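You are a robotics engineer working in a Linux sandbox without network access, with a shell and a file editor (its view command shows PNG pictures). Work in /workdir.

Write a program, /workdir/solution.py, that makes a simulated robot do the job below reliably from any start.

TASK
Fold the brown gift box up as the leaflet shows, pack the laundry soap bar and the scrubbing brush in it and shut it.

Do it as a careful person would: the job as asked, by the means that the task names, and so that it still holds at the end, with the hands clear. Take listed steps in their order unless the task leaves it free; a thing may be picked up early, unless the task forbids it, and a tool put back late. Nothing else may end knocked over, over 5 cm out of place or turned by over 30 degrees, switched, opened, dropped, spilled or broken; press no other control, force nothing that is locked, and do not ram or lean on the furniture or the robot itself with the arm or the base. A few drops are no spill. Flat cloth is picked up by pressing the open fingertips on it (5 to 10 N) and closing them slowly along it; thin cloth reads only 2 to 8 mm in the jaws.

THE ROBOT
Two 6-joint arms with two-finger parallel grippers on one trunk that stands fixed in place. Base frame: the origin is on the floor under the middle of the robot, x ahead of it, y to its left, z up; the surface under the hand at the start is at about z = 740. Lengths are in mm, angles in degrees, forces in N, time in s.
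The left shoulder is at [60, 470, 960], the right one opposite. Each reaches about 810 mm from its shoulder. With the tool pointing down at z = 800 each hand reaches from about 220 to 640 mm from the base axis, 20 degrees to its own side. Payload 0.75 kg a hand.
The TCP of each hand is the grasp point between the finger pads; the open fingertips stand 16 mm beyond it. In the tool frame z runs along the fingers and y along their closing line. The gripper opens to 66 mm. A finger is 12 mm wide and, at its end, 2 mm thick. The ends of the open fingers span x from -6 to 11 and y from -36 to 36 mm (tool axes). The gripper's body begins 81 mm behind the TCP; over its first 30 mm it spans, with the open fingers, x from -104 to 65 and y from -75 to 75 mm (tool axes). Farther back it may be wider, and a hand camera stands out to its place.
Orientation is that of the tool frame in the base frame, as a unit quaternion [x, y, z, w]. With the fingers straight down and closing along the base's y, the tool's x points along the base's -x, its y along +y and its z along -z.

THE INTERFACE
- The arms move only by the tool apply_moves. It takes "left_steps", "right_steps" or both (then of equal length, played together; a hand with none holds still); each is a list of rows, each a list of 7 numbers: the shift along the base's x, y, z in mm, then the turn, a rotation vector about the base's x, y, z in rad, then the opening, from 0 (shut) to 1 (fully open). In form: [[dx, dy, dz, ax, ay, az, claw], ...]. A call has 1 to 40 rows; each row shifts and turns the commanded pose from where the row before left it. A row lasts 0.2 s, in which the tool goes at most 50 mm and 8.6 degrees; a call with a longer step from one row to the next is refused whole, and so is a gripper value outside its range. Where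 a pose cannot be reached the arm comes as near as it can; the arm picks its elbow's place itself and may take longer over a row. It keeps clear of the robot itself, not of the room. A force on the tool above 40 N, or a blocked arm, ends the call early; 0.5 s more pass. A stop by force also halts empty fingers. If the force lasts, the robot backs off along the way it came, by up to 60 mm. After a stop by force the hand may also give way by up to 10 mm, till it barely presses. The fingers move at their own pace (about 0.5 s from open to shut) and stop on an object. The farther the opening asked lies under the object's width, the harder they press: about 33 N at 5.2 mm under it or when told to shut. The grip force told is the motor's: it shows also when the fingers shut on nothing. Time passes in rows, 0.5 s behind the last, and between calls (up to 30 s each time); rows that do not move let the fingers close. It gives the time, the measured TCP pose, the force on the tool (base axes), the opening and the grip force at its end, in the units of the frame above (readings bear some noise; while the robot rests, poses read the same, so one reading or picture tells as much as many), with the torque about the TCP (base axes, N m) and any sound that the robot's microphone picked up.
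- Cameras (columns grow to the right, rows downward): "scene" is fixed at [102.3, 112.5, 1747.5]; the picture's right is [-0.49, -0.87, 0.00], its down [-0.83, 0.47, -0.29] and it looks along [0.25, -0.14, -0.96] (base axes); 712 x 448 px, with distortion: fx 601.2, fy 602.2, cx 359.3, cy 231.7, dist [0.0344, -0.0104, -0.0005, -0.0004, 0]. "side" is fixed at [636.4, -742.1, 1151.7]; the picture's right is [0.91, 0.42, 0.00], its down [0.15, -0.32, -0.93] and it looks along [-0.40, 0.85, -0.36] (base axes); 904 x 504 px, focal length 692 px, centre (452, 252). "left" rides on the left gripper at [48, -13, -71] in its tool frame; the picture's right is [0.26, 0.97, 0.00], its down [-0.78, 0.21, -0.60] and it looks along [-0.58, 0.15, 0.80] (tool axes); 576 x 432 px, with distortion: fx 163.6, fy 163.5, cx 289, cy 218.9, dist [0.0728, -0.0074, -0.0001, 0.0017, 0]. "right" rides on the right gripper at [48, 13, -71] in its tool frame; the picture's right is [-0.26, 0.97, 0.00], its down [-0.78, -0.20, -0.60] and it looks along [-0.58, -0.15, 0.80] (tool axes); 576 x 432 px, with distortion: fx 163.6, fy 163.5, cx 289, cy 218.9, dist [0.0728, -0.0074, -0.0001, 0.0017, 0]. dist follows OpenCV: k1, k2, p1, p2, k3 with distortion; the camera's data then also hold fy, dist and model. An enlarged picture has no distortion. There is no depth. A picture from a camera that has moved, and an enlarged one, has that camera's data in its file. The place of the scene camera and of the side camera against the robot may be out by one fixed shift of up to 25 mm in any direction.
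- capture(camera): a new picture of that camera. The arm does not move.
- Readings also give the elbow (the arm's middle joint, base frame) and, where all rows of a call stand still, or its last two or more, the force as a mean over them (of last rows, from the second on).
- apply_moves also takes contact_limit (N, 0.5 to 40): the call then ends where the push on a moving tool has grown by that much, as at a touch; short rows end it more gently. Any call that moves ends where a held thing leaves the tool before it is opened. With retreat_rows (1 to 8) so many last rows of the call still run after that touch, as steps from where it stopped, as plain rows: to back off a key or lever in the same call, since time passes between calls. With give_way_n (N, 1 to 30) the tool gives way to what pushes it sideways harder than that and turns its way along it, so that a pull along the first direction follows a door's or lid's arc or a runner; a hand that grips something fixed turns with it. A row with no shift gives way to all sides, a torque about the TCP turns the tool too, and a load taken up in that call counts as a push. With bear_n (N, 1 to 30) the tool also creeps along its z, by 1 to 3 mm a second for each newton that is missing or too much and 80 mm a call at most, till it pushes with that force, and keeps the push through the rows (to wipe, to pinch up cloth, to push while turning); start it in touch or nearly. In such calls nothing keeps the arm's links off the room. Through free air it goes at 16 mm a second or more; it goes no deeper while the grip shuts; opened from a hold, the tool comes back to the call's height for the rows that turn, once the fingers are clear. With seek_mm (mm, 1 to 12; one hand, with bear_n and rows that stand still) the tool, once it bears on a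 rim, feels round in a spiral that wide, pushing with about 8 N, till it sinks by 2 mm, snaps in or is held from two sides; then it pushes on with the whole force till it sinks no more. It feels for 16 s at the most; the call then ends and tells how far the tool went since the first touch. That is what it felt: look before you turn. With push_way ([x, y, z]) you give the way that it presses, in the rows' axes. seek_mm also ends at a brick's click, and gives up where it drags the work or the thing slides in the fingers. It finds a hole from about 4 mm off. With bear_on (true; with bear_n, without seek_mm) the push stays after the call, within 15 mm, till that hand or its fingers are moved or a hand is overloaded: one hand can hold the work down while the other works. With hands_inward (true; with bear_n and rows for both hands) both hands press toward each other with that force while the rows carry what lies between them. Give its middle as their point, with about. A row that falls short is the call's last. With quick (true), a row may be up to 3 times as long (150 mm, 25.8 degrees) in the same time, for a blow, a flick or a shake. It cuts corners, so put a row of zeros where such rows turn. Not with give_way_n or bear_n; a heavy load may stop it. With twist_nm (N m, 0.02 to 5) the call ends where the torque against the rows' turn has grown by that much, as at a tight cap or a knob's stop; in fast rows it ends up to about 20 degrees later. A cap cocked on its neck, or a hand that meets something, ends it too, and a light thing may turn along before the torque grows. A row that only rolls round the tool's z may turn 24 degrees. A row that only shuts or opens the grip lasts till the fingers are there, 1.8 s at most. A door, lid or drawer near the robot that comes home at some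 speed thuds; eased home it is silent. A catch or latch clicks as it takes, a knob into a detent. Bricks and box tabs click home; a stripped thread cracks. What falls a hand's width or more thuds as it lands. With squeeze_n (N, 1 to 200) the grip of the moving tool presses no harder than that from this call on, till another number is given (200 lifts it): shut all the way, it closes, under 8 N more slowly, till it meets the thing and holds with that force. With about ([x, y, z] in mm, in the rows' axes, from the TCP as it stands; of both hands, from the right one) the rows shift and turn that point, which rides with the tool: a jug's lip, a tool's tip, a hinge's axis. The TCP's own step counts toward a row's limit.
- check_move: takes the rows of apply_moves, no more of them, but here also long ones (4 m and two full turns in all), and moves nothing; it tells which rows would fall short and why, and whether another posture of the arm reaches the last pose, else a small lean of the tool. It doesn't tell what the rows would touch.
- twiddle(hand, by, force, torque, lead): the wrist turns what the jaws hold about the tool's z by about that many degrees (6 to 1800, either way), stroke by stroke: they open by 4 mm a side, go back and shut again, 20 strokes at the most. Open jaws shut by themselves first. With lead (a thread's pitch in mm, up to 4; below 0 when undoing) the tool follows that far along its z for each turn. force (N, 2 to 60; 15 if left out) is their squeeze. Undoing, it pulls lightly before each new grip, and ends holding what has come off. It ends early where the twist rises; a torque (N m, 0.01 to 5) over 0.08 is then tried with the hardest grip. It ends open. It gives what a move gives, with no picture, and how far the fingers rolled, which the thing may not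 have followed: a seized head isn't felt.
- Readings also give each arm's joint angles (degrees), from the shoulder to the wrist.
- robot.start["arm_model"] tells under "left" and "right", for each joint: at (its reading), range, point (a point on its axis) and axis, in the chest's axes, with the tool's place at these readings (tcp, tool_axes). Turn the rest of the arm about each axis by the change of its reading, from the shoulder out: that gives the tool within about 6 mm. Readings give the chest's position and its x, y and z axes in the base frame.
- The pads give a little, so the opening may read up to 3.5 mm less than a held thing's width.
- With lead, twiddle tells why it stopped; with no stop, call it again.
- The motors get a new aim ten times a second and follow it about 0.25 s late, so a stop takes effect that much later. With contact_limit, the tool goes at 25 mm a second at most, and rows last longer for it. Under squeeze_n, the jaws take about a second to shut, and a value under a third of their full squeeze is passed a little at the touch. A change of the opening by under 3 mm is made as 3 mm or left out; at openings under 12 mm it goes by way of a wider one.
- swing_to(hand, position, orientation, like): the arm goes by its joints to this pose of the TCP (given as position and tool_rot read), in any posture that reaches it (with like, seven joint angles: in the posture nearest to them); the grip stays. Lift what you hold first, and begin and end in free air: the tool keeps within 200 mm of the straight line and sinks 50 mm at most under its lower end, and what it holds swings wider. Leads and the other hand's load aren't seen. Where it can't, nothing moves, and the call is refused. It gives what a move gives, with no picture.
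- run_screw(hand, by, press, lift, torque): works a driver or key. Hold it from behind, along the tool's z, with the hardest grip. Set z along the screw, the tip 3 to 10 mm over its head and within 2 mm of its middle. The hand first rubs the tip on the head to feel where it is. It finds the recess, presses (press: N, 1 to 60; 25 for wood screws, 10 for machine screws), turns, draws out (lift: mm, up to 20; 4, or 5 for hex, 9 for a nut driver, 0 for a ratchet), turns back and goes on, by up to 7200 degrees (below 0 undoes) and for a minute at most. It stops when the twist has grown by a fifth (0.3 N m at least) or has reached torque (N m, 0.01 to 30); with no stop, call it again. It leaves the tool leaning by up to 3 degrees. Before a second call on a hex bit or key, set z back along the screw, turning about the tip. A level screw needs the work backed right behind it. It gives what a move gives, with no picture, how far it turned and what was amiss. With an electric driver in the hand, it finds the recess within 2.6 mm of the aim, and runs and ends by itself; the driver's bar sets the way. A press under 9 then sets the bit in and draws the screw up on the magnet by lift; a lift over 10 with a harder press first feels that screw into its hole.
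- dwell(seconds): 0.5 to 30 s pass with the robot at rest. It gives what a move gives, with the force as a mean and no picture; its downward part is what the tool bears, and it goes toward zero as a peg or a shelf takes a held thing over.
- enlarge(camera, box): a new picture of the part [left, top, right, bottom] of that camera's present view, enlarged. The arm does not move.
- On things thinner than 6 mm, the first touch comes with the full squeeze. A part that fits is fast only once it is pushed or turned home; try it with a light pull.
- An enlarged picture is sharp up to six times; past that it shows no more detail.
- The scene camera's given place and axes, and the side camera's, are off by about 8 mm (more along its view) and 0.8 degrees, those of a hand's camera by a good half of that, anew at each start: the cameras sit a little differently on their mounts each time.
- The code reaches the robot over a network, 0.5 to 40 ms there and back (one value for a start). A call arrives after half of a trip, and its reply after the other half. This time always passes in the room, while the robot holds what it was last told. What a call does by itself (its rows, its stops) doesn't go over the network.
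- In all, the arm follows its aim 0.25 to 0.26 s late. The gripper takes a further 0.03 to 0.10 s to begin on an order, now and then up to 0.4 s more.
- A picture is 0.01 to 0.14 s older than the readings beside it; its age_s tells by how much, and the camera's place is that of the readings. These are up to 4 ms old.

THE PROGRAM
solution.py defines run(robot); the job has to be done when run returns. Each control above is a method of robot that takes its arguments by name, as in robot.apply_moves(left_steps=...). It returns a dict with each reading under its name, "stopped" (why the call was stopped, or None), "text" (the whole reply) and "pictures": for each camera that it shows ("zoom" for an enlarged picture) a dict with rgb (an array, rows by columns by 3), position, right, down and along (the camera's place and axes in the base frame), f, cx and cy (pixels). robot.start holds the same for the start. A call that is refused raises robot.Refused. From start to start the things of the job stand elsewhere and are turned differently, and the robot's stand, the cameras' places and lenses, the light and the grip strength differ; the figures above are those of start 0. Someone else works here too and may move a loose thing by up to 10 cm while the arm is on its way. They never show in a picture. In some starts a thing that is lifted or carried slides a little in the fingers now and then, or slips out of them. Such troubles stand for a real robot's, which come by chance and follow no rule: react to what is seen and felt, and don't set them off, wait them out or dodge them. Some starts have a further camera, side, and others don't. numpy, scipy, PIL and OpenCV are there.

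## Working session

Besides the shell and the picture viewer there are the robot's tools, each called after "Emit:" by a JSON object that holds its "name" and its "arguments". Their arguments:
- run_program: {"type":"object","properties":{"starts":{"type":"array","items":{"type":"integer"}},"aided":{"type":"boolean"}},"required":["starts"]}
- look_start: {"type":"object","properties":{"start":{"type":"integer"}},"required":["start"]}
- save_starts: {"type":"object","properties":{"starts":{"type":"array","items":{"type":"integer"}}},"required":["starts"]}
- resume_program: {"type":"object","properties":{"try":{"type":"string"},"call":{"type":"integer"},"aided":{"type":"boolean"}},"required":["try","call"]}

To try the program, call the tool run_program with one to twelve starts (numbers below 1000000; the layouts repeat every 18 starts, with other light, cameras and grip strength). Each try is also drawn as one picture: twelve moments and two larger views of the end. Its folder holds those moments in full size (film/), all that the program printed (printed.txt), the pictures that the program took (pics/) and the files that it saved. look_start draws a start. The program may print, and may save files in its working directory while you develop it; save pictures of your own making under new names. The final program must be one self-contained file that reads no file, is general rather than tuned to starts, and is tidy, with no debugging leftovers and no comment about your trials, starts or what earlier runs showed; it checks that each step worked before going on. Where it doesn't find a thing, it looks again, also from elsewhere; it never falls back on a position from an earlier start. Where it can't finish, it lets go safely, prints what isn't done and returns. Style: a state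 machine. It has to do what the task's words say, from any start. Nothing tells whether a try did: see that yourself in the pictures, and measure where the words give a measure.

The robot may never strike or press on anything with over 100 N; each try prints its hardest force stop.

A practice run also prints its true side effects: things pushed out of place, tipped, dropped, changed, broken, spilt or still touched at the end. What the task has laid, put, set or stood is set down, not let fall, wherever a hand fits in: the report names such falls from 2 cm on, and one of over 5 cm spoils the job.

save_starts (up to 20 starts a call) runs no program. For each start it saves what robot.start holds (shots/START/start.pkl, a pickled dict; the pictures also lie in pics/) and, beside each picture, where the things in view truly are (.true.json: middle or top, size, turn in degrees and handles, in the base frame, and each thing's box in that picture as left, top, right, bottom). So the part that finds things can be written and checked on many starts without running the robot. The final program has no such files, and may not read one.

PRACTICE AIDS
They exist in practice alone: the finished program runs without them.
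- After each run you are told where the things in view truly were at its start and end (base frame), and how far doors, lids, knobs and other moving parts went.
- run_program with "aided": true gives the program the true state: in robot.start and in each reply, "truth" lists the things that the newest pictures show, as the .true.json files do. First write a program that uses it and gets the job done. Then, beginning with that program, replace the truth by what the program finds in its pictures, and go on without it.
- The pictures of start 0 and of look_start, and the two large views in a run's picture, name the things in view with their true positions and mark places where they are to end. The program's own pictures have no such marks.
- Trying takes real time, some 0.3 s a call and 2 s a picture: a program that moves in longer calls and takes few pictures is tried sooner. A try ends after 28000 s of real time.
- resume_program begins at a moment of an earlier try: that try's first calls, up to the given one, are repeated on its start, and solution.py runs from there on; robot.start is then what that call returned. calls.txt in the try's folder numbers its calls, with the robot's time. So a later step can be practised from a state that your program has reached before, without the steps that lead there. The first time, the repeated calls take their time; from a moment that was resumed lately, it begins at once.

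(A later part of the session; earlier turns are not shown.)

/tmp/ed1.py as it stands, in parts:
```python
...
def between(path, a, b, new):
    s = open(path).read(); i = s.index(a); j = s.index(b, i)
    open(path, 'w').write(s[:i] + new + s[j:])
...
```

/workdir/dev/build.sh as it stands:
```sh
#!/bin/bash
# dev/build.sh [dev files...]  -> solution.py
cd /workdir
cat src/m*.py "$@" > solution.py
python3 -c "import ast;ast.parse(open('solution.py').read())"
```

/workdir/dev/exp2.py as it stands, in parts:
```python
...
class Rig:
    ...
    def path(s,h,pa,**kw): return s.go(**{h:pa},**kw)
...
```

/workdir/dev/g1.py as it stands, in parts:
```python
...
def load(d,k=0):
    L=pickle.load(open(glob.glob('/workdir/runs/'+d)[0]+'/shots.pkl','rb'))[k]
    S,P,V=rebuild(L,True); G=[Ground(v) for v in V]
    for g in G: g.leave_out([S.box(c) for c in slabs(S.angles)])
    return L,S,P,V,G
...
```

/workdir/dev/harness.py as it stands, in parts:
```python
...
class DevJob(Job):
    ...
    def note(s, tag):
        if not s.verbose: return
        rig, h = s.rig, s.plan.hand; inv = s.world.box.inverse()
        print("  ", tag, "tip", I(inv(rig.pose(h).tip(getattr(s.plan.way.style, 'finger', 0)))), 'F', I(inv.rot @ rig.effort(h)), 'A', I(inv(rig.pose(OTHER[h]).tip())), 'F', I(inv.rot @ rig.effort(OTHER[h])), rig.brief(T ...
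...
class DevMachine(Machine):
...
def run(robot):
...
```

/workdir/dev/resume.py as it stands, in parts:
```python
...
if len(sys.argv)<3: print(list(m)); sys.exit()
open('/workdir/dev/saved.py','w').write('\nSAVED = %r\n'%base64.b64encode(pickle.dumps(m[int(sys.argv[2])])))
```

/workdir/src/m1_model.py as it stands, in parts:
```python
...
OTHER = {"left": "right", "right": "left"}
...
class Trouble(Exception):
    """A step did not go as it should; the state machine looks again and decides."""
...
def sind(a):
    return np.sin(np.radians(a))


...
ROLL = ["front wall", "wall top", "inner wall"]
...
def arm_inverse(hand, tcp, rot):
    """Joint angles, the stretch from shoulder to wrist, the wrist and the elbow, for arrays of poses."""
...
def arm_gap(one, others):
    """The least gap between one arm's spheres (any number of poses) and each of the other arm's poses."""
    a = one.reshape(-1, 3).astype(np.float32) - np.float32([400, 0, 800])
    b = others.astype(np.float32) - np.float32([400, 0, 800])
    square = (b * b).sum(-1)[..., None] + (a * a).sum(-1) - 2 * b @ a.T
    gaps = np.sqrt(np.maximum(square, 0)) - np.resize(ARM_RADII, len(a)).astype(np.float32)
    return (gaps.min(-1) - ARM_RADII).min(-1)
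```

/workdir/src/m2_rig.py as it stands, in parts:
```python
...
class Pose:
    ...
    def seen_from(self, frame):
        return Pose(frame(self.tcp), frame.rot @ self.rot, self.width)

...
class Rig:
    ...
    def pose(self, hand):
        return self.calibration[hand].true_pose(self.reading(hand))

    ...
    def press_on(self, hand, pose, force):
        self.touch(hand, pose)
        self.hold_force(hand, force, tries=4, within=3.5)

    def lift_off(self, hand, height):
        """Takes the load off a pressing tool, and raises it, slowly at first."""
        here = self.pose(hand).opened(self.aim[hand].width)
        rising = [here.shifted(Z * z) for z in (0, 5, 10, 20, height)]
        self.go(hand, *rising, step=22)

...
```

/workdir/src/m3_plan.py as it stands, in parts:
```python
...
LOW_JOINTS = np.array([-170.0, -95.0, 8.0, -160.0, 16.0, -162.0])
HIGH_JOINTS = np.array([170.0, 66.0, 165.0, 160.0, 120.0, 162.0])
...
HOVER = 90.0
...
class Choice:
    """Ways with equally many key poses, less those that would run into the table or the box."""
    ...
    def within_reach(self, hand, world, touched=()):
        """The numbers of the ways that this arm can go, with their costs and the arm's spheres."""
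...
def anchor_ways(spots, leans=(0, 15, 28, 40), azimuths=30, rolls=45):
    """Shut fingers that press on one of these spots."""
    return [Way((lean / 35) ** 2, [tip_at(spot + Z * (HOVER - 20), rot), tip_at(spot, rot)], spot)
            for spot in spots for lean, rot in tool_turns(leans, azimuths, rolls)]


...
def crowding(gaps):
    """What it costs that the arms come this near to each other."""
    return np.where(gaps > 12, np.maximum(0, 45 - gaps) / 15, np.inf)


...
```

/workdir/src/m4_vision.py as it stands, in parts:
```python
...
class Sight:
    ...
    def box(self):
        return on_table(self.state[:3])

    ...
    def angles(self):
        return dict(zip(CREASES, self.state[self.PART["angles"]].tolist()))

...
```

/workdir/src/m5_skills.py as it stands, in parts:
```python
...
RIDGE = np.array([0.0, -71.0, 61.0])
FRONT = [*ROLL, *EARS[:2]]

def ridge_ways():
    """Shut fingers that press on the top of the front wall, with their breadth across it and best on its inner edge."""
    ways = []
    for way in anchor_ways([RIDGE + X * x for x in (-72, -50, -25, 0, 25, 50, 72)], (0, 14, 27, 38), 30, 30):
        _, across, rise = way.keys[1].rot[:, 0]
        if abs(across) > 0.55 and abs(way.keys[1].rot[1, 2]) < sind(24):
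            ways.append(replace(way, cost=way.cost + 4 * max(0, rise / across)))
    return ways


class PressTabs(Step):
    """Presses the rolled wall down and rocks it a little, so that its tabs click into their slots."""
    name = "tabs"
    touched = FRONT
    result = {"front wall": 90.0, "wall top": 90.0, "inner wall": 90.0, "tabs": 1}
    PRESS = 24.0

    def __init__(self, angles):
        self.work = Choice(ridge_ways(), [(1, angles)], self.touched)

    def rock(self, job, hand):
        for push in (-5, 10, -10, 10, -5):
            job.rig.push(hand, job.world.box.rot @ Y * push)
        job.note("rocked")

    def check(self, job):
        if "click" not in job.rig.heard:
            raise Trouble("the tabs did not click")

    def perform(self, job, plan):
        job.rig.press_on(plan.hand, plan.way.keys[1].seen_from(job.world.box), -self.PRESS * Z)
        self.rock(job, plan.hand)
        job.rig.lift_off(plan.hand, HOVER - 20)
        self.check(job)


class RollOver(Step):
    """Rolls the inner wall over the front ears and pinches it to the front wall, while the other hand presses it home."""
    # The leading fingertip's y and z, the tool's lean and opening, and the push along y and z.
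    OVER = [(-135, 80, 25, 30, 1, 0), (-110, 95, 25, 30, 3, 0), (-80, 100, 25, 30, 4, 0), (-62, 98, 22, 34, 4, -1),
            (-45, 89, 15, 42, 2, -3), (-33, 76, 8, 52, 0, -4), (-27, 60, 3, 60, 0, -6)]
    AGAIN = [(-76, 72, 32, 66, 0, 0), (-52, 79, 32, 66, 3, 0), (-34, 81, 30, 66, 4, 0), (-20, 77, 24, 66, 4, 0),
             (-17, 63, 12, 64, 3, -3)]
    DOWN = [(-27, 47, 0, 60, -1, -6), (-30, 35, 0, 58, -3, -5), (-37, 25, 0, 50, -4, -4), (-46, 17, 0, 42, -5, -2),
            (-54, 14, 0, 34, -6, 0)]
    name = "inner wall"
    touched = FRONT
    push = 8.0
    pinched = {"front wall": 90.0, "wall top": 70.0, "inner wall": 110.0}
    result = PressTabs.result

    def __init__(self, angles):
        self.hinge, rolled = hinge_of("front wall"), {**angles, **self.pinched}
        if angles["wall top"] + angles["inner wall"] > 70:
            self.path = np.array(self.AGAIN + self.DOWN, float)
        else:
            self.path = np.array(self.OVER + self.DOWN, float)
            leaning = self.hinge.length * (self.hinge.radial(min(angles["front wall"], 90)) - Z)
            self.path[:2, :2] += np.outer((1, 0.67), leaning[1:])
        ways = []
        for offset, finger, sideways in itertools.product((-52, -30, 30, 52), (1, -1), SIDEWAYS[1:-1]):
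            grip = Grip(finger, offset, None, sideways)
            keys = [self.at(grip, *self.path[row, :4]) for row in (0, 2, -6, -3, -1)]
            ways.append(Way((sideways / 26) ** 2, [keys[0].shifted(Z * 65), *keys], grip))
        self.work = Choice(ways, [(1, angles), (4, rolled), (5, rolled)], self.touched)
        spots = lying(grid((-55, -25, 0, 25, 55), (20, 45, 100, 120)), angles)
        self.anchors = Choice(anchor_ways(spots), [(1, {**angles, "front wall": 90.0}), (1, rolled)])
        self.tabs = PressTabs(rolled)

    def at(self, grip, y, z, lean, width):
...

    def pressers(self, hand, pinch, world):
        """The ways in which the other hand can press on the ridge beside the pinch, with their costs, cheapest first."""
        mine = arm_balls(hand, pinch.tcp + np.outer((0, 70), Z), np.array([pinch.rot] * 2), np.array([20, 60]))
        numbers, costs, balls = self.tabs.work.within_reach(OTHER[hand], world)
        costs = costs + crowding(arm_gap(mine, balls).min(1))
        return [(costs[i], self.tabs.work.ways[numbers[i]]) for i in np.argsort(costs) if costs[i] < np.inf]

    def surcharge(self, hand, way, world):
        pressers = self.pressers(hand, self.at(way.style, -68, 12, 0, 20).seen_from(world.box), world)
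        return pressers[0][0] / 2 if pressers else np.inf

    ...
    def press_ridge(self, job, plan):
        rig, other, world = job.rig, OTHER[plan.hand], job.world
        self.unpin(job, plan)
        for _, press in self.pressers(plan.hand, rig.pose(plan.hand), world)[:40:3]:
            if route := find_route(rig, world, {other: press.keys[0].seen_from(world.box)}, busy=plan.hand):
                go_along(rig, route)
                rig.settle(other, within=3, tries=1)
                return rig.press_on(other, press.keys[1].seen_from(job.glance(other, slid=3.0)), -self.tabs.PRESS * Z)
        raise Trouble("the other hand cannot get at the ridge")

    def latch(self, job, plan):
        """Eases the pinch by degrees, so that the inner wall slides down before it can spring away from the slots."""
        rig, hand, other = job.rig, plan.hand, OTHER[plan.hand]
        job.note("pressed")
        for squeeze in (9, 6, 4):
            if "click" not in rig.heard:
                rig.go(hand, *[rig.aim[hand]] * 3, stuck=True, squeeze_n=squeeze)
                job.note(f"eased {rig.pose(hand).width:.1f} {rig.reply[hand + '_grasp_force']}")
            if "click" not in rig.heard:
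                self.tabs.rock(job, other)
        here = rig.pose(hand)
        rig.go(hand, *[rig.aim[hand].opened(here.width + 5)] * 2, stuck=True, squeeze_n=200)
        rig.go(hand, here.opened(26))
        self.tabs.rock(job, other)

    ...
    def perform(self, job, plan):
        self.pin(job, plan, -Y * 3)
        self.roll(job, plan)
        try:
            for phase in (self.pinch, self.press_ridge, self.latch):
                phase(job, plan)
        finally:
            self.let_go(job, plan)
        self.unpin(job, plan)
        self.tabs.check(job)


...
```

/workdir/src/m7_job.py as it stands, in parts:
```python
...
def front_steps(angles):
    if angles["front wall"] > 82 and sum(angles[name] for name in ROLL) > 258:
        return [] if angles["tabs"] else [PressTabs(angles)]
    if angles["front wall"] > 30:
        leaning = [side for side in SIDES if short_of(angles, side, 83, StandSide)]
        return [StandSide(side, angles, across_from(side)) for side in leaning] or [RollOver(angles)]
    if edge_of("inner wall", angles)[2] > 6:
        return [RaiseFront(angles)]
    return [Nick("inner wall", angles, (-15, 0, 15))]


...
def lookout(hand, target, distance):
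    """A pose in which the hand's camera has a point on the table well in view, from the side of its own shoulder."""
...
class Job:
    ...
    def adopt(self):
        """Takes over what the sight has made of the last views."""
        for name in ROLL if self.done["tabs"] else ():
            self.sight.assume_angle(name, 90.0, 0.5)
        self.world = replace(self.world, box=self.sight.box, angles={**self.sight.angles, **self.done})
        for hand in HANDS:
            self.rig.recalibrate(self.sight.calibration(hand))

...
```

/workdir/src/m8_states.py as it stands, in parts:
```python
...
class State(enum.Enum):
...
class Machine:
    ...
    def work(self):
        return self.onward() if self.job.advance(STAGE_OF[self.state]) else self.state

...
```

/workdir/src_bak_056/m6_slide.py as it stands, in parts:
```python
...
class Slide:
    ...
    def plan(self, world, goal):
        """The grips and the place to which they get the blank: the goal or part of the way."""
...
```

```bash
cd /workdir; cat dev/resume.py; ls dev/t*.py | tail -3; cat > /tmp/e5.py <<'E'
import sys; sys.path.insert(0,'/workdir/dev'); from ed import *
between(K,'def ridge_ways():','class RollOver(Step):','''def ridge_ways(offsets):
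    """Shut fingers that press on the top of the front wall, with their breadth across it and best on its inner edge."""
    ways = []
    for way in anchor_ways([RIDGE + X * x for x in offsets], (0, 14, 27, 38), 30, 30):
        _, across, rise = way.keys[1].rot[:, 0]
        if abs(across) > 0.55 and abs(way.keys[1].rot[1, 2]) < sind(24):
            ways.append(replace(way, cost=way.cost + 4 * max(0, rise / across)))
    return ways


def rock(job, hand):
    """Rocks a hand that presses on the front wall, so that the tabs do not stick in their slots."""
    for push in (-5, 10, -10, 10, -5):
        job.rig.push(hand, job.world.box.rot @ Y * push)
    job.note("rocked")


class SeatTabs(Step):
    """Presses the middle of the locked front wall right down."""
    name = "tabs"
    touched = FRONT
    result = {"seated": 1}
    PRESS = 27.0

    def __init__(self, angles):
        self.work = Choice(ridge_ways((-25, 0, 25)), [(1, angles)], self.touched)

    def perform(self, job, plan):
        job.rig.press_on(plan.hand, plan.way.keys[1].seen_from(job.world.box), -self.PRESS * Z)
        job.note("pressed")
        rock(job, plan.hand)
        job.rig.lift_off(plan.hand, HOVER - 20)


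''')
sub(K,'''    result = PressTabs.result
''','''    result = {"front wall": 90.0, "wall top": 90.0, "inner wall": 90.0, "tabs": 1}
    PRESS = 24.0
''')
sub(K,'''        self.tabs = PressTabs(rolled)
''','''        self.ridge = Choice(ridge_ways((-72, -50, -25, 0, 25, 50, 72)), [(1, rolled)], self.touched)
''')
sub(K,'''    def pressers(self, hand, pinch, world):
        """The ways in which the other hand can press on the ridge beside the pinch, with their costs, cheapest first."""''','''    def pressers(self, hand, pinch, world, spare):
        """The ways in which the other hand can press on the ridge, with this much room to spare beside the pinch, cheapest first."""''')
sub(K,'''self.tabs.work.within_reach(OTHER[hand], world)
        costs = costs + crowding(arm_gap(mine, balls).min(1))
        return [(costs[i], self.tabs.work.ways[numbers[i]])''','''self.ridge.within_reach(OTHER[hand], world)
        gaps = arm_gap(mine, balls).min(1)
        costs = costs + np.where(gaps > spare, crowding(np.maximum(gaps, 13)), np.inf)
        return [(costs[i], self.ridge.ways[numbers[i]])''')
sub(K,'''.seen_from(world.box), world)
        return pressers''','''.seen_from(world.box), world, 19)
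        return pressers''')
sub(K,'rig.pose(plan.hand), world)[:40:3]','rig.pose(plan.hand), world, 5)[:40:3]')
sub(K,'-self.tabs.PRESS * Z','-self.PRESS * Z')
sub(K,'''                self.tabs.rock(job, other)
        here''','''                rock(job, other)
        here''')
sub(K,'''        self.tabs.rock(job, other)
''','''        rock(job, other)
''')
sub(K,'''        self.tabs.check(job)
''','''        if "click" not in job.rig.heard:
            raise Trouble("the tabs did not click")
''')
sub(J,'''    if angles["front wall"] > 82 and sum(angles[name] for name in ROLL) > 258:
        return [] if angles["tabs"] else [PressTabs(angles)]
''','''    if angles["tabs"]:
        return [] if angles.get("seated") else [SeatTabs(angles)]
''')
sub(J,'''        for name in ROLL if self.done["tabs"] else ():''','''        self.done["tabs"] = int("click" in self.rig.heard)
        for name in ROLL if self.done["tabs"] else ():''')
E
python3 /tmp/e5.py; grep -n "PressTabs\|self.tabs" src/*.py; cat > dev/t71.py <<'E'
def main(job):
    m=DevMachine(job); m.until=State.LID_EDGES; m.run()
E
python3 dev/resume.py 071_start28 442 && dev/build.sh dev/harness.py dev/saved.py dev/t71.py && python3 -c "import solution"
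```

```text
# usage: resume.py RUN CALL -> dev/saved.py (put it after harness.py in the build)
import sys,glob,pickle,base64
m=pickle.load(open(glob.glob('/workdir/runs/'+sys.argv[1]+'*')[-1]+'/marks.pkl','rb'))
if len(sys.argv)<3: print(list(m)); sys.exit()
open('/workdir/dev/saved.py','w').write('\nSAVED = %r\n'%base64.b64encode(pickle.dumps(m[int(sys.argv[2])])))
dev/t7.py
dev/top.py
dev/tr.py
```

Emit:
{"name": "resume_program", "arguments": {"try": "071_start28", "call": 442, "aided": true}}

```text
start 28: the program ran to its end; ended at 586 s after 16 calls; force stops 0; side effects: none; picture: runs/072_start28/film.png
truly, at the start (base frame, mm): brown gift box middle [368.0, 22.0, 741.0], turned -15.0 degrees; laundry soap bar middle [268.0, -358.0, 754.0], turned -53.0 degrees; brown gift box inside top [368.0, 24.0, 743.0], turned -15.0 degrees; scrubbing brush middle [528.0, -373.0, 755.0], turned 176.0 degrees; brown gift box back wall middle [395.0, 124.0, 741.0], turned to -0.0 degrees (shut 90.0, open 0.0); brown gift box left side middle [252.0, 53.0, 741.0], turned to 0.0 degrees (shut 90.0, open 0.0); brown gift box left back ear middle [279.0, 152.0, 741.0], turned to 0.0 degrees (shut 90.0, open 0.0); brown gift box front wall middle [341.0, -80.0, 741.0], turned to -0.0 degrees (shut 90.0, open 0.0); brown gift box right side middle [484.0, -9.0, 741.0], turned to -0.0 degrees (shut 90.0, open 0.0); brown gift box left front ear middle [225.0, -46.0, 741.0], turned to -0.0 degrees (shut 90.0, open 0.0); brown gift box wall top middle [332.0, -110.0, 741.0], turned to -0.0 degrees (shut 90.0, open 0.0); brown gift box right back ear middle [511.0, 90.0, 741.0], turned to 0.0 degrees (shut 90.0, open 0.0); brown gift box lid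 middle [422.0, 220.0, 741.0], turned to 0.0 degrees (shut 90.0, open 0.0); brown gift box right front ear middle [457.0, -108.0, 741.0], turned to -0.0 degrees (shut 90.0, open 0.0); brown gift box inner wall middle [324.0, -141.0, 741.0], turned to -0.0 degrees (shut 90.0, open 0.0); brown gift box left lid wing middle [317.0, 252.0, 741.0], turned to 0.0 degrees (shut 90.0, open 0.0)
truly, at the end (base frame, mm): brown gift box middle [415.0, -66.0, 742.0], turned -18.0 degrees; laundry soap bar middle [268.0, -358.0, 754.0], turned -53.0 degrees; brown gift box inside top [416.0, -64.0, 743.0], turned -18.0 degrees; scrubbing brush middle [528.0, -373.0, 755.0], turned 176.0 degrees; brown gift box wall top middle [393.0, -136.0, 798.0], turned to 90.8 degrees (shut 90.0, open 0.0); brown gift box left front ear middle [334.0, -117.0, 769.0], turned to 89.6 degrees (shut 90.0, open 0.0); brown gift box front wall middle [392.0, -139.0, 770.0], turned to 89.5 degrees (shut 90.0, open 0.0); brown gift box inner wall middle [394.0, -132.0, 770.0], turned to 88.4 degrees (shut 90.0, open 0.0); brown gift box left lid wing middle [376.0, 166.0, 742.0], turned to 0.1 degrees (shut 90.0, open 0.0); brown gift box left back ear middle [379.0, 23.0, 769.0], turned to 89.7 degrees (shut 90.0, open 0.0); brown gift box left side middle [329.0, -38.0, 770.0], turned to 91.3 degrees (shut 90.0, open 0.0); brown gift box right front ear middle [451.0, -155.0, 769.0], turned to 89.6 degrees (shut 90.0, open 0.0); brown gift box lid middle [478.0, 129.0, 741.0], turned to 0.0 degrees (shut 90.0, open 0.0); brown gift box back wall middle [448.0, 34.0, 742.0], turned to -0.0 degrees (shut 90.0, open 0.0); brown gift box right side middle [502.0, -94.0, 770.0], turned to 91.3 degrees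 (shut 90.0, open 0.0); brown gift box lid flap middle [508.0, 220.0, 742.0], turned to 0.2 degrees (shut 90.0, open 0.0)
truly, parts that move: brown gift box back wall turns from 90 (shut) to 0 (open) degrees: -0 at the start, -1.3 to 2.3 on the way, -0 at the end; brown gift box left side turns from 90 (shut) to 0 (open) degrees: 0 at the start, 0 to 161.2 on the way, 91.3 at the end; brown gift box left back ear turns from 90 (shut) to 0 (open) degrees: 0 at the start, -77.9 to 172 on the way, 89.7 at the end; brown gift box front wall turns from 90 (shut) to 0 (open) degrees: -0 at the start, -0.1 to 90.5 on the way, 89.5 at the end; brown gift box right side turns from 90 (shut) to 0 (open) degrees: -0 at the start, -0 to 158.9 on the way, 91.3 at the end; brown gift box left front ear turns from 90 (shut) to 0 (open) degrees: -0 at the start, -78 to 172 on the way, 89.6 at the end; brown gift box wall top turns from 90 (shut) to 0 (open) degrees: -0 at the start, -0.2 to 90.9 on the way, 90.8 at the end; brown gift box right back ear turns from 90 (shut) to 0 (open) degrees: 0 at the start, -71.2 to 172 on the way, 91.5 at the end
```

```bash
cd /workdir; for s in 24 46 51; do echo "--- $s"; grep -B9 -m1 'TROUBLE stopped' runs/071_start$s/printed.txt | sed 's/ p bar.*//' | cut -c1-140; done
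```

```text
--- 24
   bent 57.6 tip -147,39,16 F 4,-0,-28 A -266,42,171 F 1,-1,1 t=146 #114 (390,62,74) ls=13
   bent 57.2 tip -145,39,22 F 0,-1,-28 A -266,42,171 F 1,-1,0 t=148 #115 (390,62,74) ls=21
   bent 54.0 tip -142,39,28 F 2,-1,-24 A -266,42,171 F -0,-1,1 t=150 #116 (390,62,74) ls=27
   bent 54.0 tip -139,39,33 F 3,2,-27 A -266,42,171 F 1,-1,-0 t=151 #117 (390,62,74) ls=33
   NOTE right hand out of reach, approached as far as the arm can: row 1 (row 1: the arm can't take that pose from this posture; short by 39
   done t=155 #124 (391,62,74) ls=10 lbe=1.0 rs=91 rfe=-34 rbe=-37
== Fold left side right cost 1.3 z 5,1,-8 tip -150,-51,12 anchor 45,0,3 -0,-3,-10
   NOTE left hand out of reach, approached as far as the arm can: row 11 (row 11: joint 2 at its end (1 is at the shoulder); short by 8.0 mm
   NOTE right hand out of reach, approached as far as the arm can: row 11 (row 11: the arm would meet the other arm; short by 4.0 mm and 2.0
   TROUBLE stopped in row 6 (left hand): the force on the tool passed its limit at 40 N (the readings are from after the  t=161 #126 (391,62
--- 46
   level out 741.45 bal 0.83 tip 154,-39,1 F -2,-1,-26 A -162,362,302 F -0,0,-2 t=14 #14 (368,22,-15) 
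   level out 741.14 bal 0.84 tip 154,-39,1 F -1,-2,-27 A -162,362,302 F -1,-0,-3 t=15 #15 (368,22,-15) 
   level out 741.46 bal -0.82 tip 155,-40,1 F -4,-3,-29 A -162,362,302 F -2,-0,-2 t=16 #16 (368,22,-15) 
   pinched 58.3 tip 149,-41,2 F -5,3,-27 A -162,362,302 F -1,-0,-2 t=22 #18 (370,22,-15) 
   bent 58.0 tip 149,-41,7 F -6,-0,-31 A -162,362,302 F -2,-0,-2 t=23 #19 (370,22,-15) rs=5.7
   bent 57.7 tip 147,-41,15 F -3,2,-29 A -162,362,302 F -1,0,-3 t=25 #20 (370,22,-15) rs=13
   bent 57.4 tip 145,-41,22 F -4,3,-28 A -162,362,302 F -1,-0,-2 t=26 #21 (370,22,-15) rs=21
   bent 55.2 tip 142,-41,26 F -6,-2,-19 A -162,362,302 F -2,0,-1 t=27 #22 (370,22,-15) rs=26
   bent 55.2 tip 139,-40,31 F -6,-3,-22 A -162,362,302 F -1,0,-1 t=28 #23 (370,22,-15) rs=32
   TROUBLE stopped in row 2 (right hand): the force on the tool passed its limit at 43 N (the readings are from after the t=29 #24 (368,24,-
--- 51
   level out 740.19 bal 0.89 tip -153,-1,0 F 1,1,-19 A -358,-323,309 F -2,0,2 t=108 #98 (399,62,38) 
   level out 740.10 bal 0.81 tip -153,-1,0 F -1,1,-24 A -358,-323,309 F -0,1,2 t=108 #99 (399,62,38) 
   level out 740.11 bal 0.87 tip -153,-0,0 F 1,4,-26 A -358,-323,309 F -1,1,2 t=109 #100 (399,62,38) 
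   level out 739.97 bal 0.74 tip -153,-0,-0 F 1,2,-27 A -358,-323,309 F -2,1,2 t=110 #101 (399,62,38) 
   level out 740.36 bal -1.00 tip -154,-1,0 F 1,2,-30 A -358,-323,309 F -2,0,3 t=110 #102 (399,62,38) 
   pinched 61.4 tip -149,-0,0 F 5,-0,-28 A -358,-323,309 F -1,1,3 t=117 #104 (400,62,38) 
   bent 61.3 tip -148,-1,7 F 4,4,-27 A -358,-323,309 F -1,1,2 t=118 #105 (400,62,38) ls=6.8
   bent 61.0 tip -147,-1,14 F 3,-1,-29 A -358,-323,309 F -0,-0,2 t=119 #106 (400,62,38) ls=14
   bent 60.5 tip -145,-1,22 F 3,-2,-24 A -358,-323,309 F -1,-1,2 t=120 #107 (400,62,38) ls=22
   TROUBLE stopped in row 3 (left hand): the force on the tool passed its limit at 40 N (the readings are from after the  t=122 #108 (401,63
```

```bash
cd /workdir; cat > dev/jl.py <<'E'
# jl.py RUN a b : joints, positions and notes per call
import sys,pickle,numpy as np; np.set_printoptions(precision=0,suppress=True,linewidth=200)
log=pickle.load(open(f'/workdir/runs/{sys.argv[1]}/log.pkl','rb'))
for k in range(int(sys.argv[2]),int(sys.argv[3])+1):
    aim,r=log[k]
    if 'left_position' not in r: continue
    print(k,f"t{r['t']:.0f}",*[f"{h[0]} {np.array(r[h+'_position'])} aim{aim[h][0]} q{np.delete(r[h+'_joint angles'],2)} F{np.array(r[h+'_force'])}" for h in ('left','right')])
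    for l in r['text'].split('\n'):
        if 'out of reach' in l or l.startswith('stopped in'): print('    ',l[:420])
E
grep -n '^==' runs/071_start24/printed.txt | sed -n 3,7p | cut -c1-100; python3 dev/jl.py 071_start24 100 104;  python3 dev/jl.py 071_start24 119 128; grep -c 'out of reach' runs/071_start*/printed.txt
```

```text
36:== Fold right side right cost 1.9 z -3,4,-9 tip 113,-52,49 anchor -45,0,3 -0,-3,-10
50:== Move to 390,60,72 cpu 16
51:== Carry box left cost 1.4 z 2,-2,-10 tip 91,38,37
57:== Nick left side left cost 1.6 z 1,-2,-10 tip -121,41,3
72:== Fold left side right cost 1.3 z 5,1,-8 tip -150,-51,12 anchor 45,0,3 -0,-3,-10
102 t131 l [386. 128. 890.] aim[321. -42. 850.] q[ 51.  28.  84. -12.  69.  39.] F[-4.  4. -0.] r [ 279. -192.  923.] aim[ 317. -415. 1060.] q[ 54. -13. 146. -93.   4.  98.] F[-1.  0. -0.]
     right hand out of reach, approached as far as the arm can: row 1 (row 1: the arm can't take that pose from this posture; short by 40.0 mm and 5.0 degrees)
103 t132 l [319. -38. 843.] aim[321. -42. 850.] q[ 67.  53.  47. -11.  81.  54.] F[-4. 10.  0.] r [ 279. -192.  923.] aim[ 317. -415. 1060.] q[ 54. -13. 146. -91.   4.  96.] F[-1. -1. -0.]
119 t153 l [326. -33. 788.] aim[326. -34. 791.] q[56. 42. 85. 34. 32. 18.] F[ 0.  0. -3.] r [ 279. -192.  923.] aim[ 317. -416. 1060.] q[ 54. -13. 146. -91.   4.  96.] F[-2. -0. -0.]
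120 t154 l [326. -34. 834.] aim[326. -34. 836.] q[56. 37. 85. 30. 36. 24.] F[-0. -1. -4.] r [ 279. -192.  923.] aim[ 317. -416. 1060.] q[ 54. -13. 146. -91.   4.  96.] F[-2. -0. -1.]
121 t155 l [324. -12. 857.] aim[255. 166. 948.] q[56. 30. 92. 27. 33. 21.] F[ 4. -7. -2.] r [ 280. -188.  924.] aim[ 257. -182.  962.] q[  54.  -12.  146. -100.    4.  105.] F[-4. -2. -0.]
     right hand out of reach, approached as far as the arm can: row 1 (row 1: the arm can't take that pose from this posture; short by 39.0 mm and 5.0 degrees)
125 t160 l [410. -54. 816.] aim[399. 108. 827.] q[ 61.  70.  20. -16.  83. -16.] F[-2.  8.  1.] r [ 353. -140.  882.] aim[ 404. -106.  855.] q[ 47.  10. 120.   9.  20.  32.] F[-5. -4. -1.]
     left hand out of reach, approached as far as the arm can: row 11 (row 11: joint 2 at its end (1 is at the shoulder); short by 8.0 mm and 5.0 degrees)
     right hand out of reach, approached as far as the arm can: row 11 (row 11: the arm would meet the other arm; short by 4.0 mm and 2.0 degrees)
126 t161 l [424.   9. 799.] aim[399. 108. 827.] q[ 57.  53.  56. -16.  64. -33.] F[-4.  6. -1.] r [332. -72. 870.] aim[ 404. -106.  855.] q[ 48.  20. 107.  35.  33.  21.] F[ 3.  5. -0.]
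     stopped in row 6 (left hand): the force on the tool passed its limit at 40 N (the readings are from after the stop) (hand on the other arm); the commanded pose is now the measured one
127 t162 l [427.   6. 803.] aim[424.   2. 802.] q[ 57.  53.  56. -16.  64. -33.] F[ 2. -1. -5.] r [331. -74. 869.] aim[332. -73. 861.] q[ 48.  20. 107.  34.  34.  22.] F[ 0.  2. -1.]
128 t165 l [420.  20. 873.] aim[415.   2. 913.] q[ 57.  50.  49. -16.  79. -39.] F[  3.  -2. -25.] r [336. -68. 892.] aim[332. -73. 861.] q[ 48.  18. 106.  34.  33.  21.] F[-2. -3. 18.]
runs/071_start19/printed.txt:0
runs/071_start24/printed.txt:6
runs/071_start27/printed.txt:0
runs/071_start28/printed.txt:0
runs/071_start33/printed.txt:0
runs/071_start37/printed.txt:0
runs/071_start42/printed.txt:0
runs/071_start45/printed.txt:0
runs/071_start46/printed.txt:4
runs/071_start51/printed.txt:0
```

```bash
cd /workdir; python3 dev/jl.py 071_start24 84 102 | cut -c1-260; python3 - <<'E'
import pickle
log=pickle.load(open('/workdir/runs/071_start24/log.pkl','rb'))
for k in (102,121,125): print([l for l in log[k][1]['text'].split('\n') if not l.startswith(('left_','right_','chest'))], log[k][1]['stopped'])
E
grep -n 'out of reach' runs/071_start46/printed.txt runs/0[67][0-9]_start*/printed.txt | cut -c1-190 | sort -u | head -30; grep -n "^ *9[0-9]\b\|^ *10[0-3]\b" runs/071_start24/calls.txt | cut -c1-150
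```

```text
84 t98 l [312.   7. 826.] aim[313.   3. 829.] q[ 58.  37.  82.  12.  51. 136.] F[-0. -0. -4.] r [435. -84. 822.] aim[453. -81. 848.] q[ 36.  48.  66.  28.  71. 121.] F[ 1.  1. -3.]
85 t104 l [300. 160. 948.] aim[298. 155. 948.] q[ 51. -10. 136.  12.  10. -10.] F[ 3. -4. -0.] r [ 276. -186.  926.] aim[ 292. -185.  948.] q[  55.  -13.  146. -106.    5.  112.] F[3. 3. 0.]
89 t115 l [324. 134. 942.] aim[448.  16. 858.] q[ 51.  -2. 125.   4.  17.  -8.] F[-3.  3. -1.] r [ 276. -190.  924.] aim[ 317. -415. 1060.] q[ 55. -13. 146. -93.   4.  98.] F[-0.  1. -1.]
     right hand out of reach, approached as far as the arm can: row 1 (row 1: the arm can't take that pose from this posture; short by 31.0 mm and 6.0 degrees)
90 t117 l [447.  20. 853.] aim[448.  16. 858.] q[ 49.  47.  57.   2.  64. -46.] F[-7.  7. -0.] r [ 276. -191.  924.] aim[ 317. -415. 1060.] q[ 55. -13. 146. -92.   4.  98.] F[ 1.  2. -1.]
92 t118 l [450.  20. 788.] aim[448.  15. 793.] q[ 49.  53.  59.   1.  56. -46.] F[ 0. -1.  2.] r [ 276. -191.  924.] aim[ 317. -415. 1060.] q[ 55. -13. 146. -92.   4.  98.] F[-0.  2. -1.]
93 t119 l [448.  20. 785.] aim[448.  15. 793.] q[ 49.  53.  59.   2.  56. -46.] F[ 6. -7. -3.] r [ 276. -191.  924.] aim[ 317. -415. 1060.] q[ 55. -13. 146. -92.   4.  98.] F[ 1.  2. -0.]
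94 t121 l [447.  20. 785.] aim[447.  15. 790.] q[ 49.  53.  59.   1.  56. -46.] F[ 7. -9.  1.] r [ 276. -191.  924.] aim[ 317. -415. 1060.] q[ 55. -13. 146. -92.   4.  98.] F[ 0.  1. -0.]
95 t126 l [382. 160. 801.] aim[381. 155. 799.] q[ 50.  32.  97. -18.  52.  47.] F[ 5. -5. -4.] r [ 276. -191.  924.] aim[ 317. -415. 1060.] q[ 55. -13. 146. -92.   4.  98.] F[ 1.  2. -0.]
96 t127 l [382. 160. 797.] aim[381. 155. 795.] q[ 50.  32.  98. -18.  51.  47.] F[ 1. -0.  2.] r [ 276. -191.  924.] aim[ 317. -415. 1060.] q[ 55. -13. 146. -92.   4.  98.] F[ 0.  1. -1.]
97 t129 l [382. 159. 862.] aim[381. 155. 860.] q[ 50.  25.  94. -16.  60.  44.] F[ 0. -1. -3.] r [ 276. -191.  924.] aim[ 317. -415. 1060.] q[ 55. -13. 146. -92.   4.  98.] F[ 0.  2. -1.]
98 t130 l [370. 160. 883.] aim[256. 205. 986.] q[ 51.  20.  99. -15.  58.  39.] F[ 6. -6. -1.] r [ 276. -189.  924.] aim[ 254. -122.  948.] q[  55.  -13.  146. -102.    4.  107.] F[-3. -2.  0.]
     right hand out of reach, approached as far as the arm can: row 1 (row 1: the arm can't take that pose from this posture; short by 42.0 mm and 5.0 degrees)
102 t131 l [386. 128. 890.] aim[321. -42. 850.] q[ 51.  28.  84. -12.  69.  39.] F[-4.  4. -0.] r [ 279. -192.  923.] aim[ 317. -415. 1060.] q[ 54. -13. 146. -93.   4.  98.] F[-1.  0. -0.]
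     right hand out of reach, approached as far as the arm can: row 1 (row 1: the arm can't take that pose from this posture; short by 40.0 mm and 5.0 degrees)
['t: 131.0', "right hand out of reach, approached as far as the arm can: row 1 (row 1: the arm can't take that pose from this posture; short by 40.0 mm and 5.0 degrees)", "left joints allow a turn about the tool's z of: [210.0, -130.0]", "right joints allow a turn about the tool's z of: [90.0, -280.0]"] None
['t: 155.4', "right hand out of reach, approached as far as the arm can: row 1 (row 1: the arm can't take that pose from this posture; short by 39.0 mm and 5.0 degrees)", "left joints allow a turn about the tool's z of: [190.0, -150.0]", "right joints allow a turn about the tool's z of: [80.0, -300.0]"] None
['t: 159.7', 'left hand out of reach, approached as far as the arm can: row 11 (row 11: joint 2 at its end (1 is at the shoulder); short by 8.0 mm and 5.0 degrees)', 'right hand out of reach, approached as far as the arm can: row 11 (row 11: the arm would meet the other arm; short by 4.0 mm and 2.0 degrees)', "left joints allow a turn about the tool's z of: [150.0, -190.0]", "right joints allow a turn about the tool's z of: [140.0, -60.0]"] None
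runs/069_start1/printed.txt:351:   TROUBLE the brush is out of reach t=935 #721 (328,37,-98) 
runs/069_start1/printed.txt:353:   TROUBLE the brush is out of reach t=937 #725 (328,37,-98) 
runs/069_start1/printed.txt:355:   TROUBLE the brush is out of reach t=940 #729 (328,37,-98) 
runs/069_start1/printed.txt:357:   TROUBLE the brush is out of reach t=942 #733 (328,37,-98) 
runs/069_start1/printed.txt:358:Not done: pack the soap bar and the brush; shut the lid; see that the lid stays shut. Last trouble: the brush is out of reach
runs/070_start28/printed.txt:51:   NOTE right hand out of reach, approached as far as the arm can: row 1 (row 1: the arm can't take that pose from this posture; short by 30.0 mm and 6.0 degr
runs/070_start28/printed.txt:54:   NOTE right hand out of reach, approached as far as the arm can: row 1 (row 1: the arm can't take that pose from this posture; short by 44.0 mm and 6.0 degr
runs/070_start28/printed.txt:57:   NOTE right hand out of reach, approached as far as the arm can: row 1 (row 1: the arm can't take that pose from this posture; short by 13.0 mm and 7.0 degr
runs/070_start28/printed.txt:74:   NOTE left hand out of reach, approached as far as the arm can: row 2 (row 2: joint 2 at its end (1 is at the shoulder); short by 12.0 mm and 6.0 degrees)
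runs/071_start24/printed.txt:52:   NOTE right hand out of reach, approached as far as the arm can: row 1 (row 1: the arm can't take that pose from this posture; short by 31.0 mm and 6.0 degr
runs/071_start24/printed.txt:55:   NOTE right hand out of reach, approached as far as the arm can: row 1 (row 1: the arm can't take that pose from this posture; short by 42.0 mm and 5.0 degr
runs/071_start24/printed.txt:58:   NOTE right hand out of reach, approached as far as the arm can: row 1 (row 1: the arm can't take that pose from this posture; short by 40.0 mm and 5.0 degr
runs/071_start24/printed.txt:70:   NOTE right hand out of reach, approached as far as the arm can: row 1 (row 1: the arm can't take that pose from this posture; short by 39.0 mm and 5.0 degr
runs/071_start24/printed.txt:73:   NOTE left hand out of reach, approached as far as the arm can: row 11 (row 11: joint 2 at its end (1 is at the shoulder); short by 8.0 mm and 5.0 degrees)
runs/071_start24/printed.txt:74:   NOTE right hand out of reach, approached as far as the arm can: row 11 (row 11: the arm would meet the other arm; short by 4.0 mm and 2.0 degrees)
runs/071_start46/printed.txt:52:   NOTE right hand out of reach, approached as far as the arm can: row 1 (row 1: the arm can't take that pose from this posture; short by 31.0 mm and 6.0 degr
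runs/071_start46/printed.txt:55:   NOTE right hand out of reach, approached as far as the arm can: row 1 (row 1: the arm can't take that pose from this posture; short by 42.0 mm and 6.0 degr
runs/071_start46/printed.txt:58:   NOTE right hand out of reach, approached as far as the arm can: row 1 (row 1: the arm can't take that pose from this posture; short by 13.0 mm and 7.0 degr
runs/071_start46/printed.txt:72:   NOTE left hand out of reach, approached as far as the arm can: row 2 (row 2: joint 2 at its end (1 is at the shoulder); short by 10.0 mm and 4.0 degrees)
90:90 117.1 s apply_moves
91:91 117.1 s capture
92:92 118.3 s apply_moves
93:93 119.1 s apply_moves
94:94 120.6 s apply_moves
95:95 126.2 s apply_moves
96:96 126.9 s apply_moves
97:97 128.6 s apply_moves
98:98 129.6 s apply_moves
99:99 129.6 s capture
100:100 129.7 s capture
101:101 129.8 s enlarge
102:102 131.0 s apply_moves
103:103 132.5 s apply_moves
```

```bash
cd /workdir; grep -n "def arm_inverse" -A42 src/m1_model.py; grep -n "def posture" -A8 src/m2_rig.py;  grep -n "def posed" -A5 src/m2_rig.py
```

```text
211:def arm_inverse(hand, tcp, rot):
212-    """Joint angles, the stretch from shoulder to wrist, the wrist and the elbow, for arrays of poses."""
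213-    s = MIRROR[hand]
214-    wrist = tcp - rot[..., 2] * WRIST_TO_TCP
215-    w = wrist - SHOULDER[hand]
216-    stretch = np.linalg.norm(w, axis=-1)
217-    d = np.clip(stretch, 50, UPPER_ARM + FOREARM - 0.1)
218-    azimuth = np.arctan2(w[..., 1], w[..., 0])
219-    slope = np.arctan2(np.hypot(w[..., 0], w[..., 1]), w[..., 2])
220-    upper = slope - np.arccos((UPPER_ARM ** 2 + d ** 2 - FOREARM ** 2) / (2 * UPPER_ARM * d))
221-    fore = slope + np.arccos((FOREARM ** 2 + d ** 2 - UPPER_ARM ** 2) / (2 * FOREARM * d))
222-    ca, sa, cf, sf = np.cos(azimuth), np.sin(azimuth), np.cos(fore), np.sin(fore)
223-    axes = np.stack([np.stack(row, -1) for row in
224-                     ((ca * cf, sa * cf, -sf), (-sa, ca, 0 * ca), (ca * sf, sa * sf, cf))], -2)
225-    m = axes @ rot
226-    upper = upper - np.radians(ELBOW_OFFSET)
227-    q = np.stack([s * azimuth, upper, fore - upper, s * np.arctan2(m[..., 1, 2], m[..., 0, 2]),
228-                  np.arccos(np.clip(m[..., 2, 2], -1, 1)), s * np.arctan2(m[..., 2, 1], -m[..., 2, 0])], -1)
229-    return np.degrees(q), stretch, wrist, wrist - axes[..., 2, :] * FOREARM
230-
231-
232-# The corners of a fingertip, from the middle of its pad, and the edges that run from them toward the hand.
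233-FINGER_CORNERS = np.array([(x, y, 0.0) for x in (-6, 6) for y in (0, 2)])
234-FINGER_EDGES = np.array([(x, y, -1.0) for x in (-0.34, 0.34) for y in (0.1, 0.45)])
235-
236-# The hand as spheres (x, y, z, radius) in the tool frame. A finger's y counts from its pad's tip.
237-FINGER_BALLS = np.array([(2, 4.5, -2, 9), (-4, 9, -20, 11), (7, 9, -20, 11), (-13, 15, -46, 14), (15, 15, -46, 14),
238-                         (0, 17, -66, 18)], float)
239-BODY_BALLS = np.array([*[(x, y, -88, 18) for x in (-9, 9) for y in (-63, -32, 32, 63)], (0, 0, -90, 24),
240-                       (48, 0, -86, 19), (-18, 0, -116, 34), (-60, 0, -122, 18), (-86, 0, -116, 26),
241-                       (-104, 0, -106, 26), (0, 0, -155, 36), (0, 0, -200, 38)], float)
242-FOREARM_BALLS = np.linspace(0.17, 1, 6)
243-HAND_RADII = np.concatenate([FINGER_BALLS[:, 3], FINGER_BALLS[:, 3], BODY_BALLS[:, 3]])
244-ARM_RADII = np.concatenate([HAND_RADII, np.full(len(FOREARM_BALLS), 36.0)])
245-FINGER_COUNT = 2 * len(FINGER_BALLS)
246-
247-
248-def hand_balls(tcp, rot, width):
249-    """The centres of the hand's spheres for arrays of poses and openings."""
250-    side = np.concatenate([np.ones(len(FINGER_BALLS)), -np.ones(len(FINGER_BALLS)), np.zeros(len(BODY_BALLS))])
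251-    local = np.concatenate([FINGER_BALLS[:, :3], FINGER_BALLS[:, :3] * (1, -1, 1), BODY_BALLS[:, :3]])
252-    local = local + np.multiply.outer(np.multiply.outer(np.asarray(width) / 2, side), Y)
253-    return local @ np.swapaxes(rot, -1, -2) + tcp[..., None, :]
26:def posture(hand, pose):
27-    """The joint angles and the opening for a pose."""
28-    return np.append(arm_inverse(hand, pose.tcp, pose.rot)[0], pose.width)
29-
30-
31-def posed(hand, q):
32-    return Pose(*arm_forward(hand, q)[:2], q[6])
33-
34-
31:def posed(hand, q):
32-    return Pose(*arm_forward(hand, q)[:2], q[6])
33-
34-
35-def tip_at(point, rot, width=0.0, finger=0):
36-    """The pose that puts a fingertip at a point."""
```

```bash
cd /workdir; dev/build.sh dev/harness.py; cat > /tmp/t.py <<'E'
import sys; sys.path.insert(0,'/workdir'); from solution import *
for dist in (300,420):
  print(dist)
  for x in (200,280,360,440,520,600):
    row=[]
    for y in (-300,-200,-100,0,100,200,300):
        p=lookout('left',np.array([x,y,740.]),dist); q,st,_,_=arm_inverse('left',p.tcp,p.rot)
        row.append(f"{q[2]:4.0f}/{q[4]:3.0f}{'!' if np.minimum(q-LOW_JOINTS,HIGH_JOINTS-q).min()<0 or st>585 else ' '}")
    print(x,*row)
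E
python3 /tmp/t.py; python3 - <<'E'
import pickle,glob,numpy as np
for f in sorted(glob.glob('/workdir/runs/071*/log.pkl')):
    log=pickle.load(open(f,'rb')); out=[]
    for h in ('left','right'):
        q=np.array([r[h+'_joint angles'] for _,r in log if 'left_position' in r]); out.append((h[0],q[:,5].min().round(),int((q[:,5]<12).sum()),q[:,1].max().round()))
    print(f[-20:-8],out)
E
```

```text
300
200   98/ 17   121/ 10!  140/  7!  134/ 37   126/ 59   122/ 75   126/ 84 
280   93/ 19   117/ 11!  136/  7!  137/ 28   129/ 52   123/ 68   121/ 79 
360   85/ 22   110/ 13!  129/  8!  141/ 15!  132/ 41   127/ 58   123/ 69 
440   75/ 26   101/ 16!  121/ 10!  137/  7!  138/ 24   132/ 43   127/ 55 
520   75/ 26    90/ 20   110/ 13!  127/  8!  140/  7!  138/ 23   134/ 37 
600   75/ 26    75/ 26    97/ 17   114/ 11!  127/  8!  137/  7!  142/ 11!
420
200  110/ 26   128/ 26   121/ 50   109/ 71   101/ 88    96/100   102/107 
280  106/ 27   125/ 26   124/ 43   112/ 66   103/ 82    98/ 95    95/103 
360  100/ 28   119/ 25   129/ 33   117/ 57   108/ 74   101/ 87    98/ 95 
440   92/ 30   112/ 26   128/ 26   123/ 45   114/ 63   107/ 76   102/ 85 
520   81/ 34   103/ 27   120/ 25   131/ 28   121/ 49   114/ 62   109/ 71 
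600   66/ 39    91/ 30   109/ 26   123/ 25   131/ 29   123/ 45   118/ 55 
/071_start19 [('l', np.float64(7.0), 5, np.float64(53.0)), ('r', np.float64(10.0), 13, np.float64(58.0))]
/071_start24 [('l', np.float64(8.0), 16, np.float64(70.0)), ('r', np.float64(4.0), 44, np.float64(62.0))]
/071_start27 [('l', np.float64(9.0), 14, np.float64(56.0)), ('r', np.float64(8.0), 29, np.float64(62.0))]
/071_start28 [('l', np.float64(6.0), 17, np.float64(54.0)), ('r', np.float64(6.0), 19, np.float64(65.0))]
/071_start33 [('l', np.float64(7.0), 10, np.float64(58.0)), ('r', np.float64(3.0), 27, np.float64(59.0))]
/071_start37 [('l', np.float64(7.0), 9, np.float64(53.0)), ('r', np.float64(8.0), 17, np.float64(64.0))]
/071_start42 [('l', np.float64(8.0), 21, np.float64(60.0)), ('r', np.float64(8.0), 20, np.float64(64.0))]
/071_start45 [('l', np.float64(9.0), 11, np.float64(64.0)), ('r', np.float64(7.0), 31, np.float64(64.0))]
/071_start46 [('l', np.float64(6.0), 22, np.float64(70.0)), ('r', np.float64(4.0), 29, np.float64(64.0))]
/071_start51 [('l', np.float64(6.0), 14, np.float64(54.0)), ('r', np.float64(3.0), 28, np.float64(66.0))]
```

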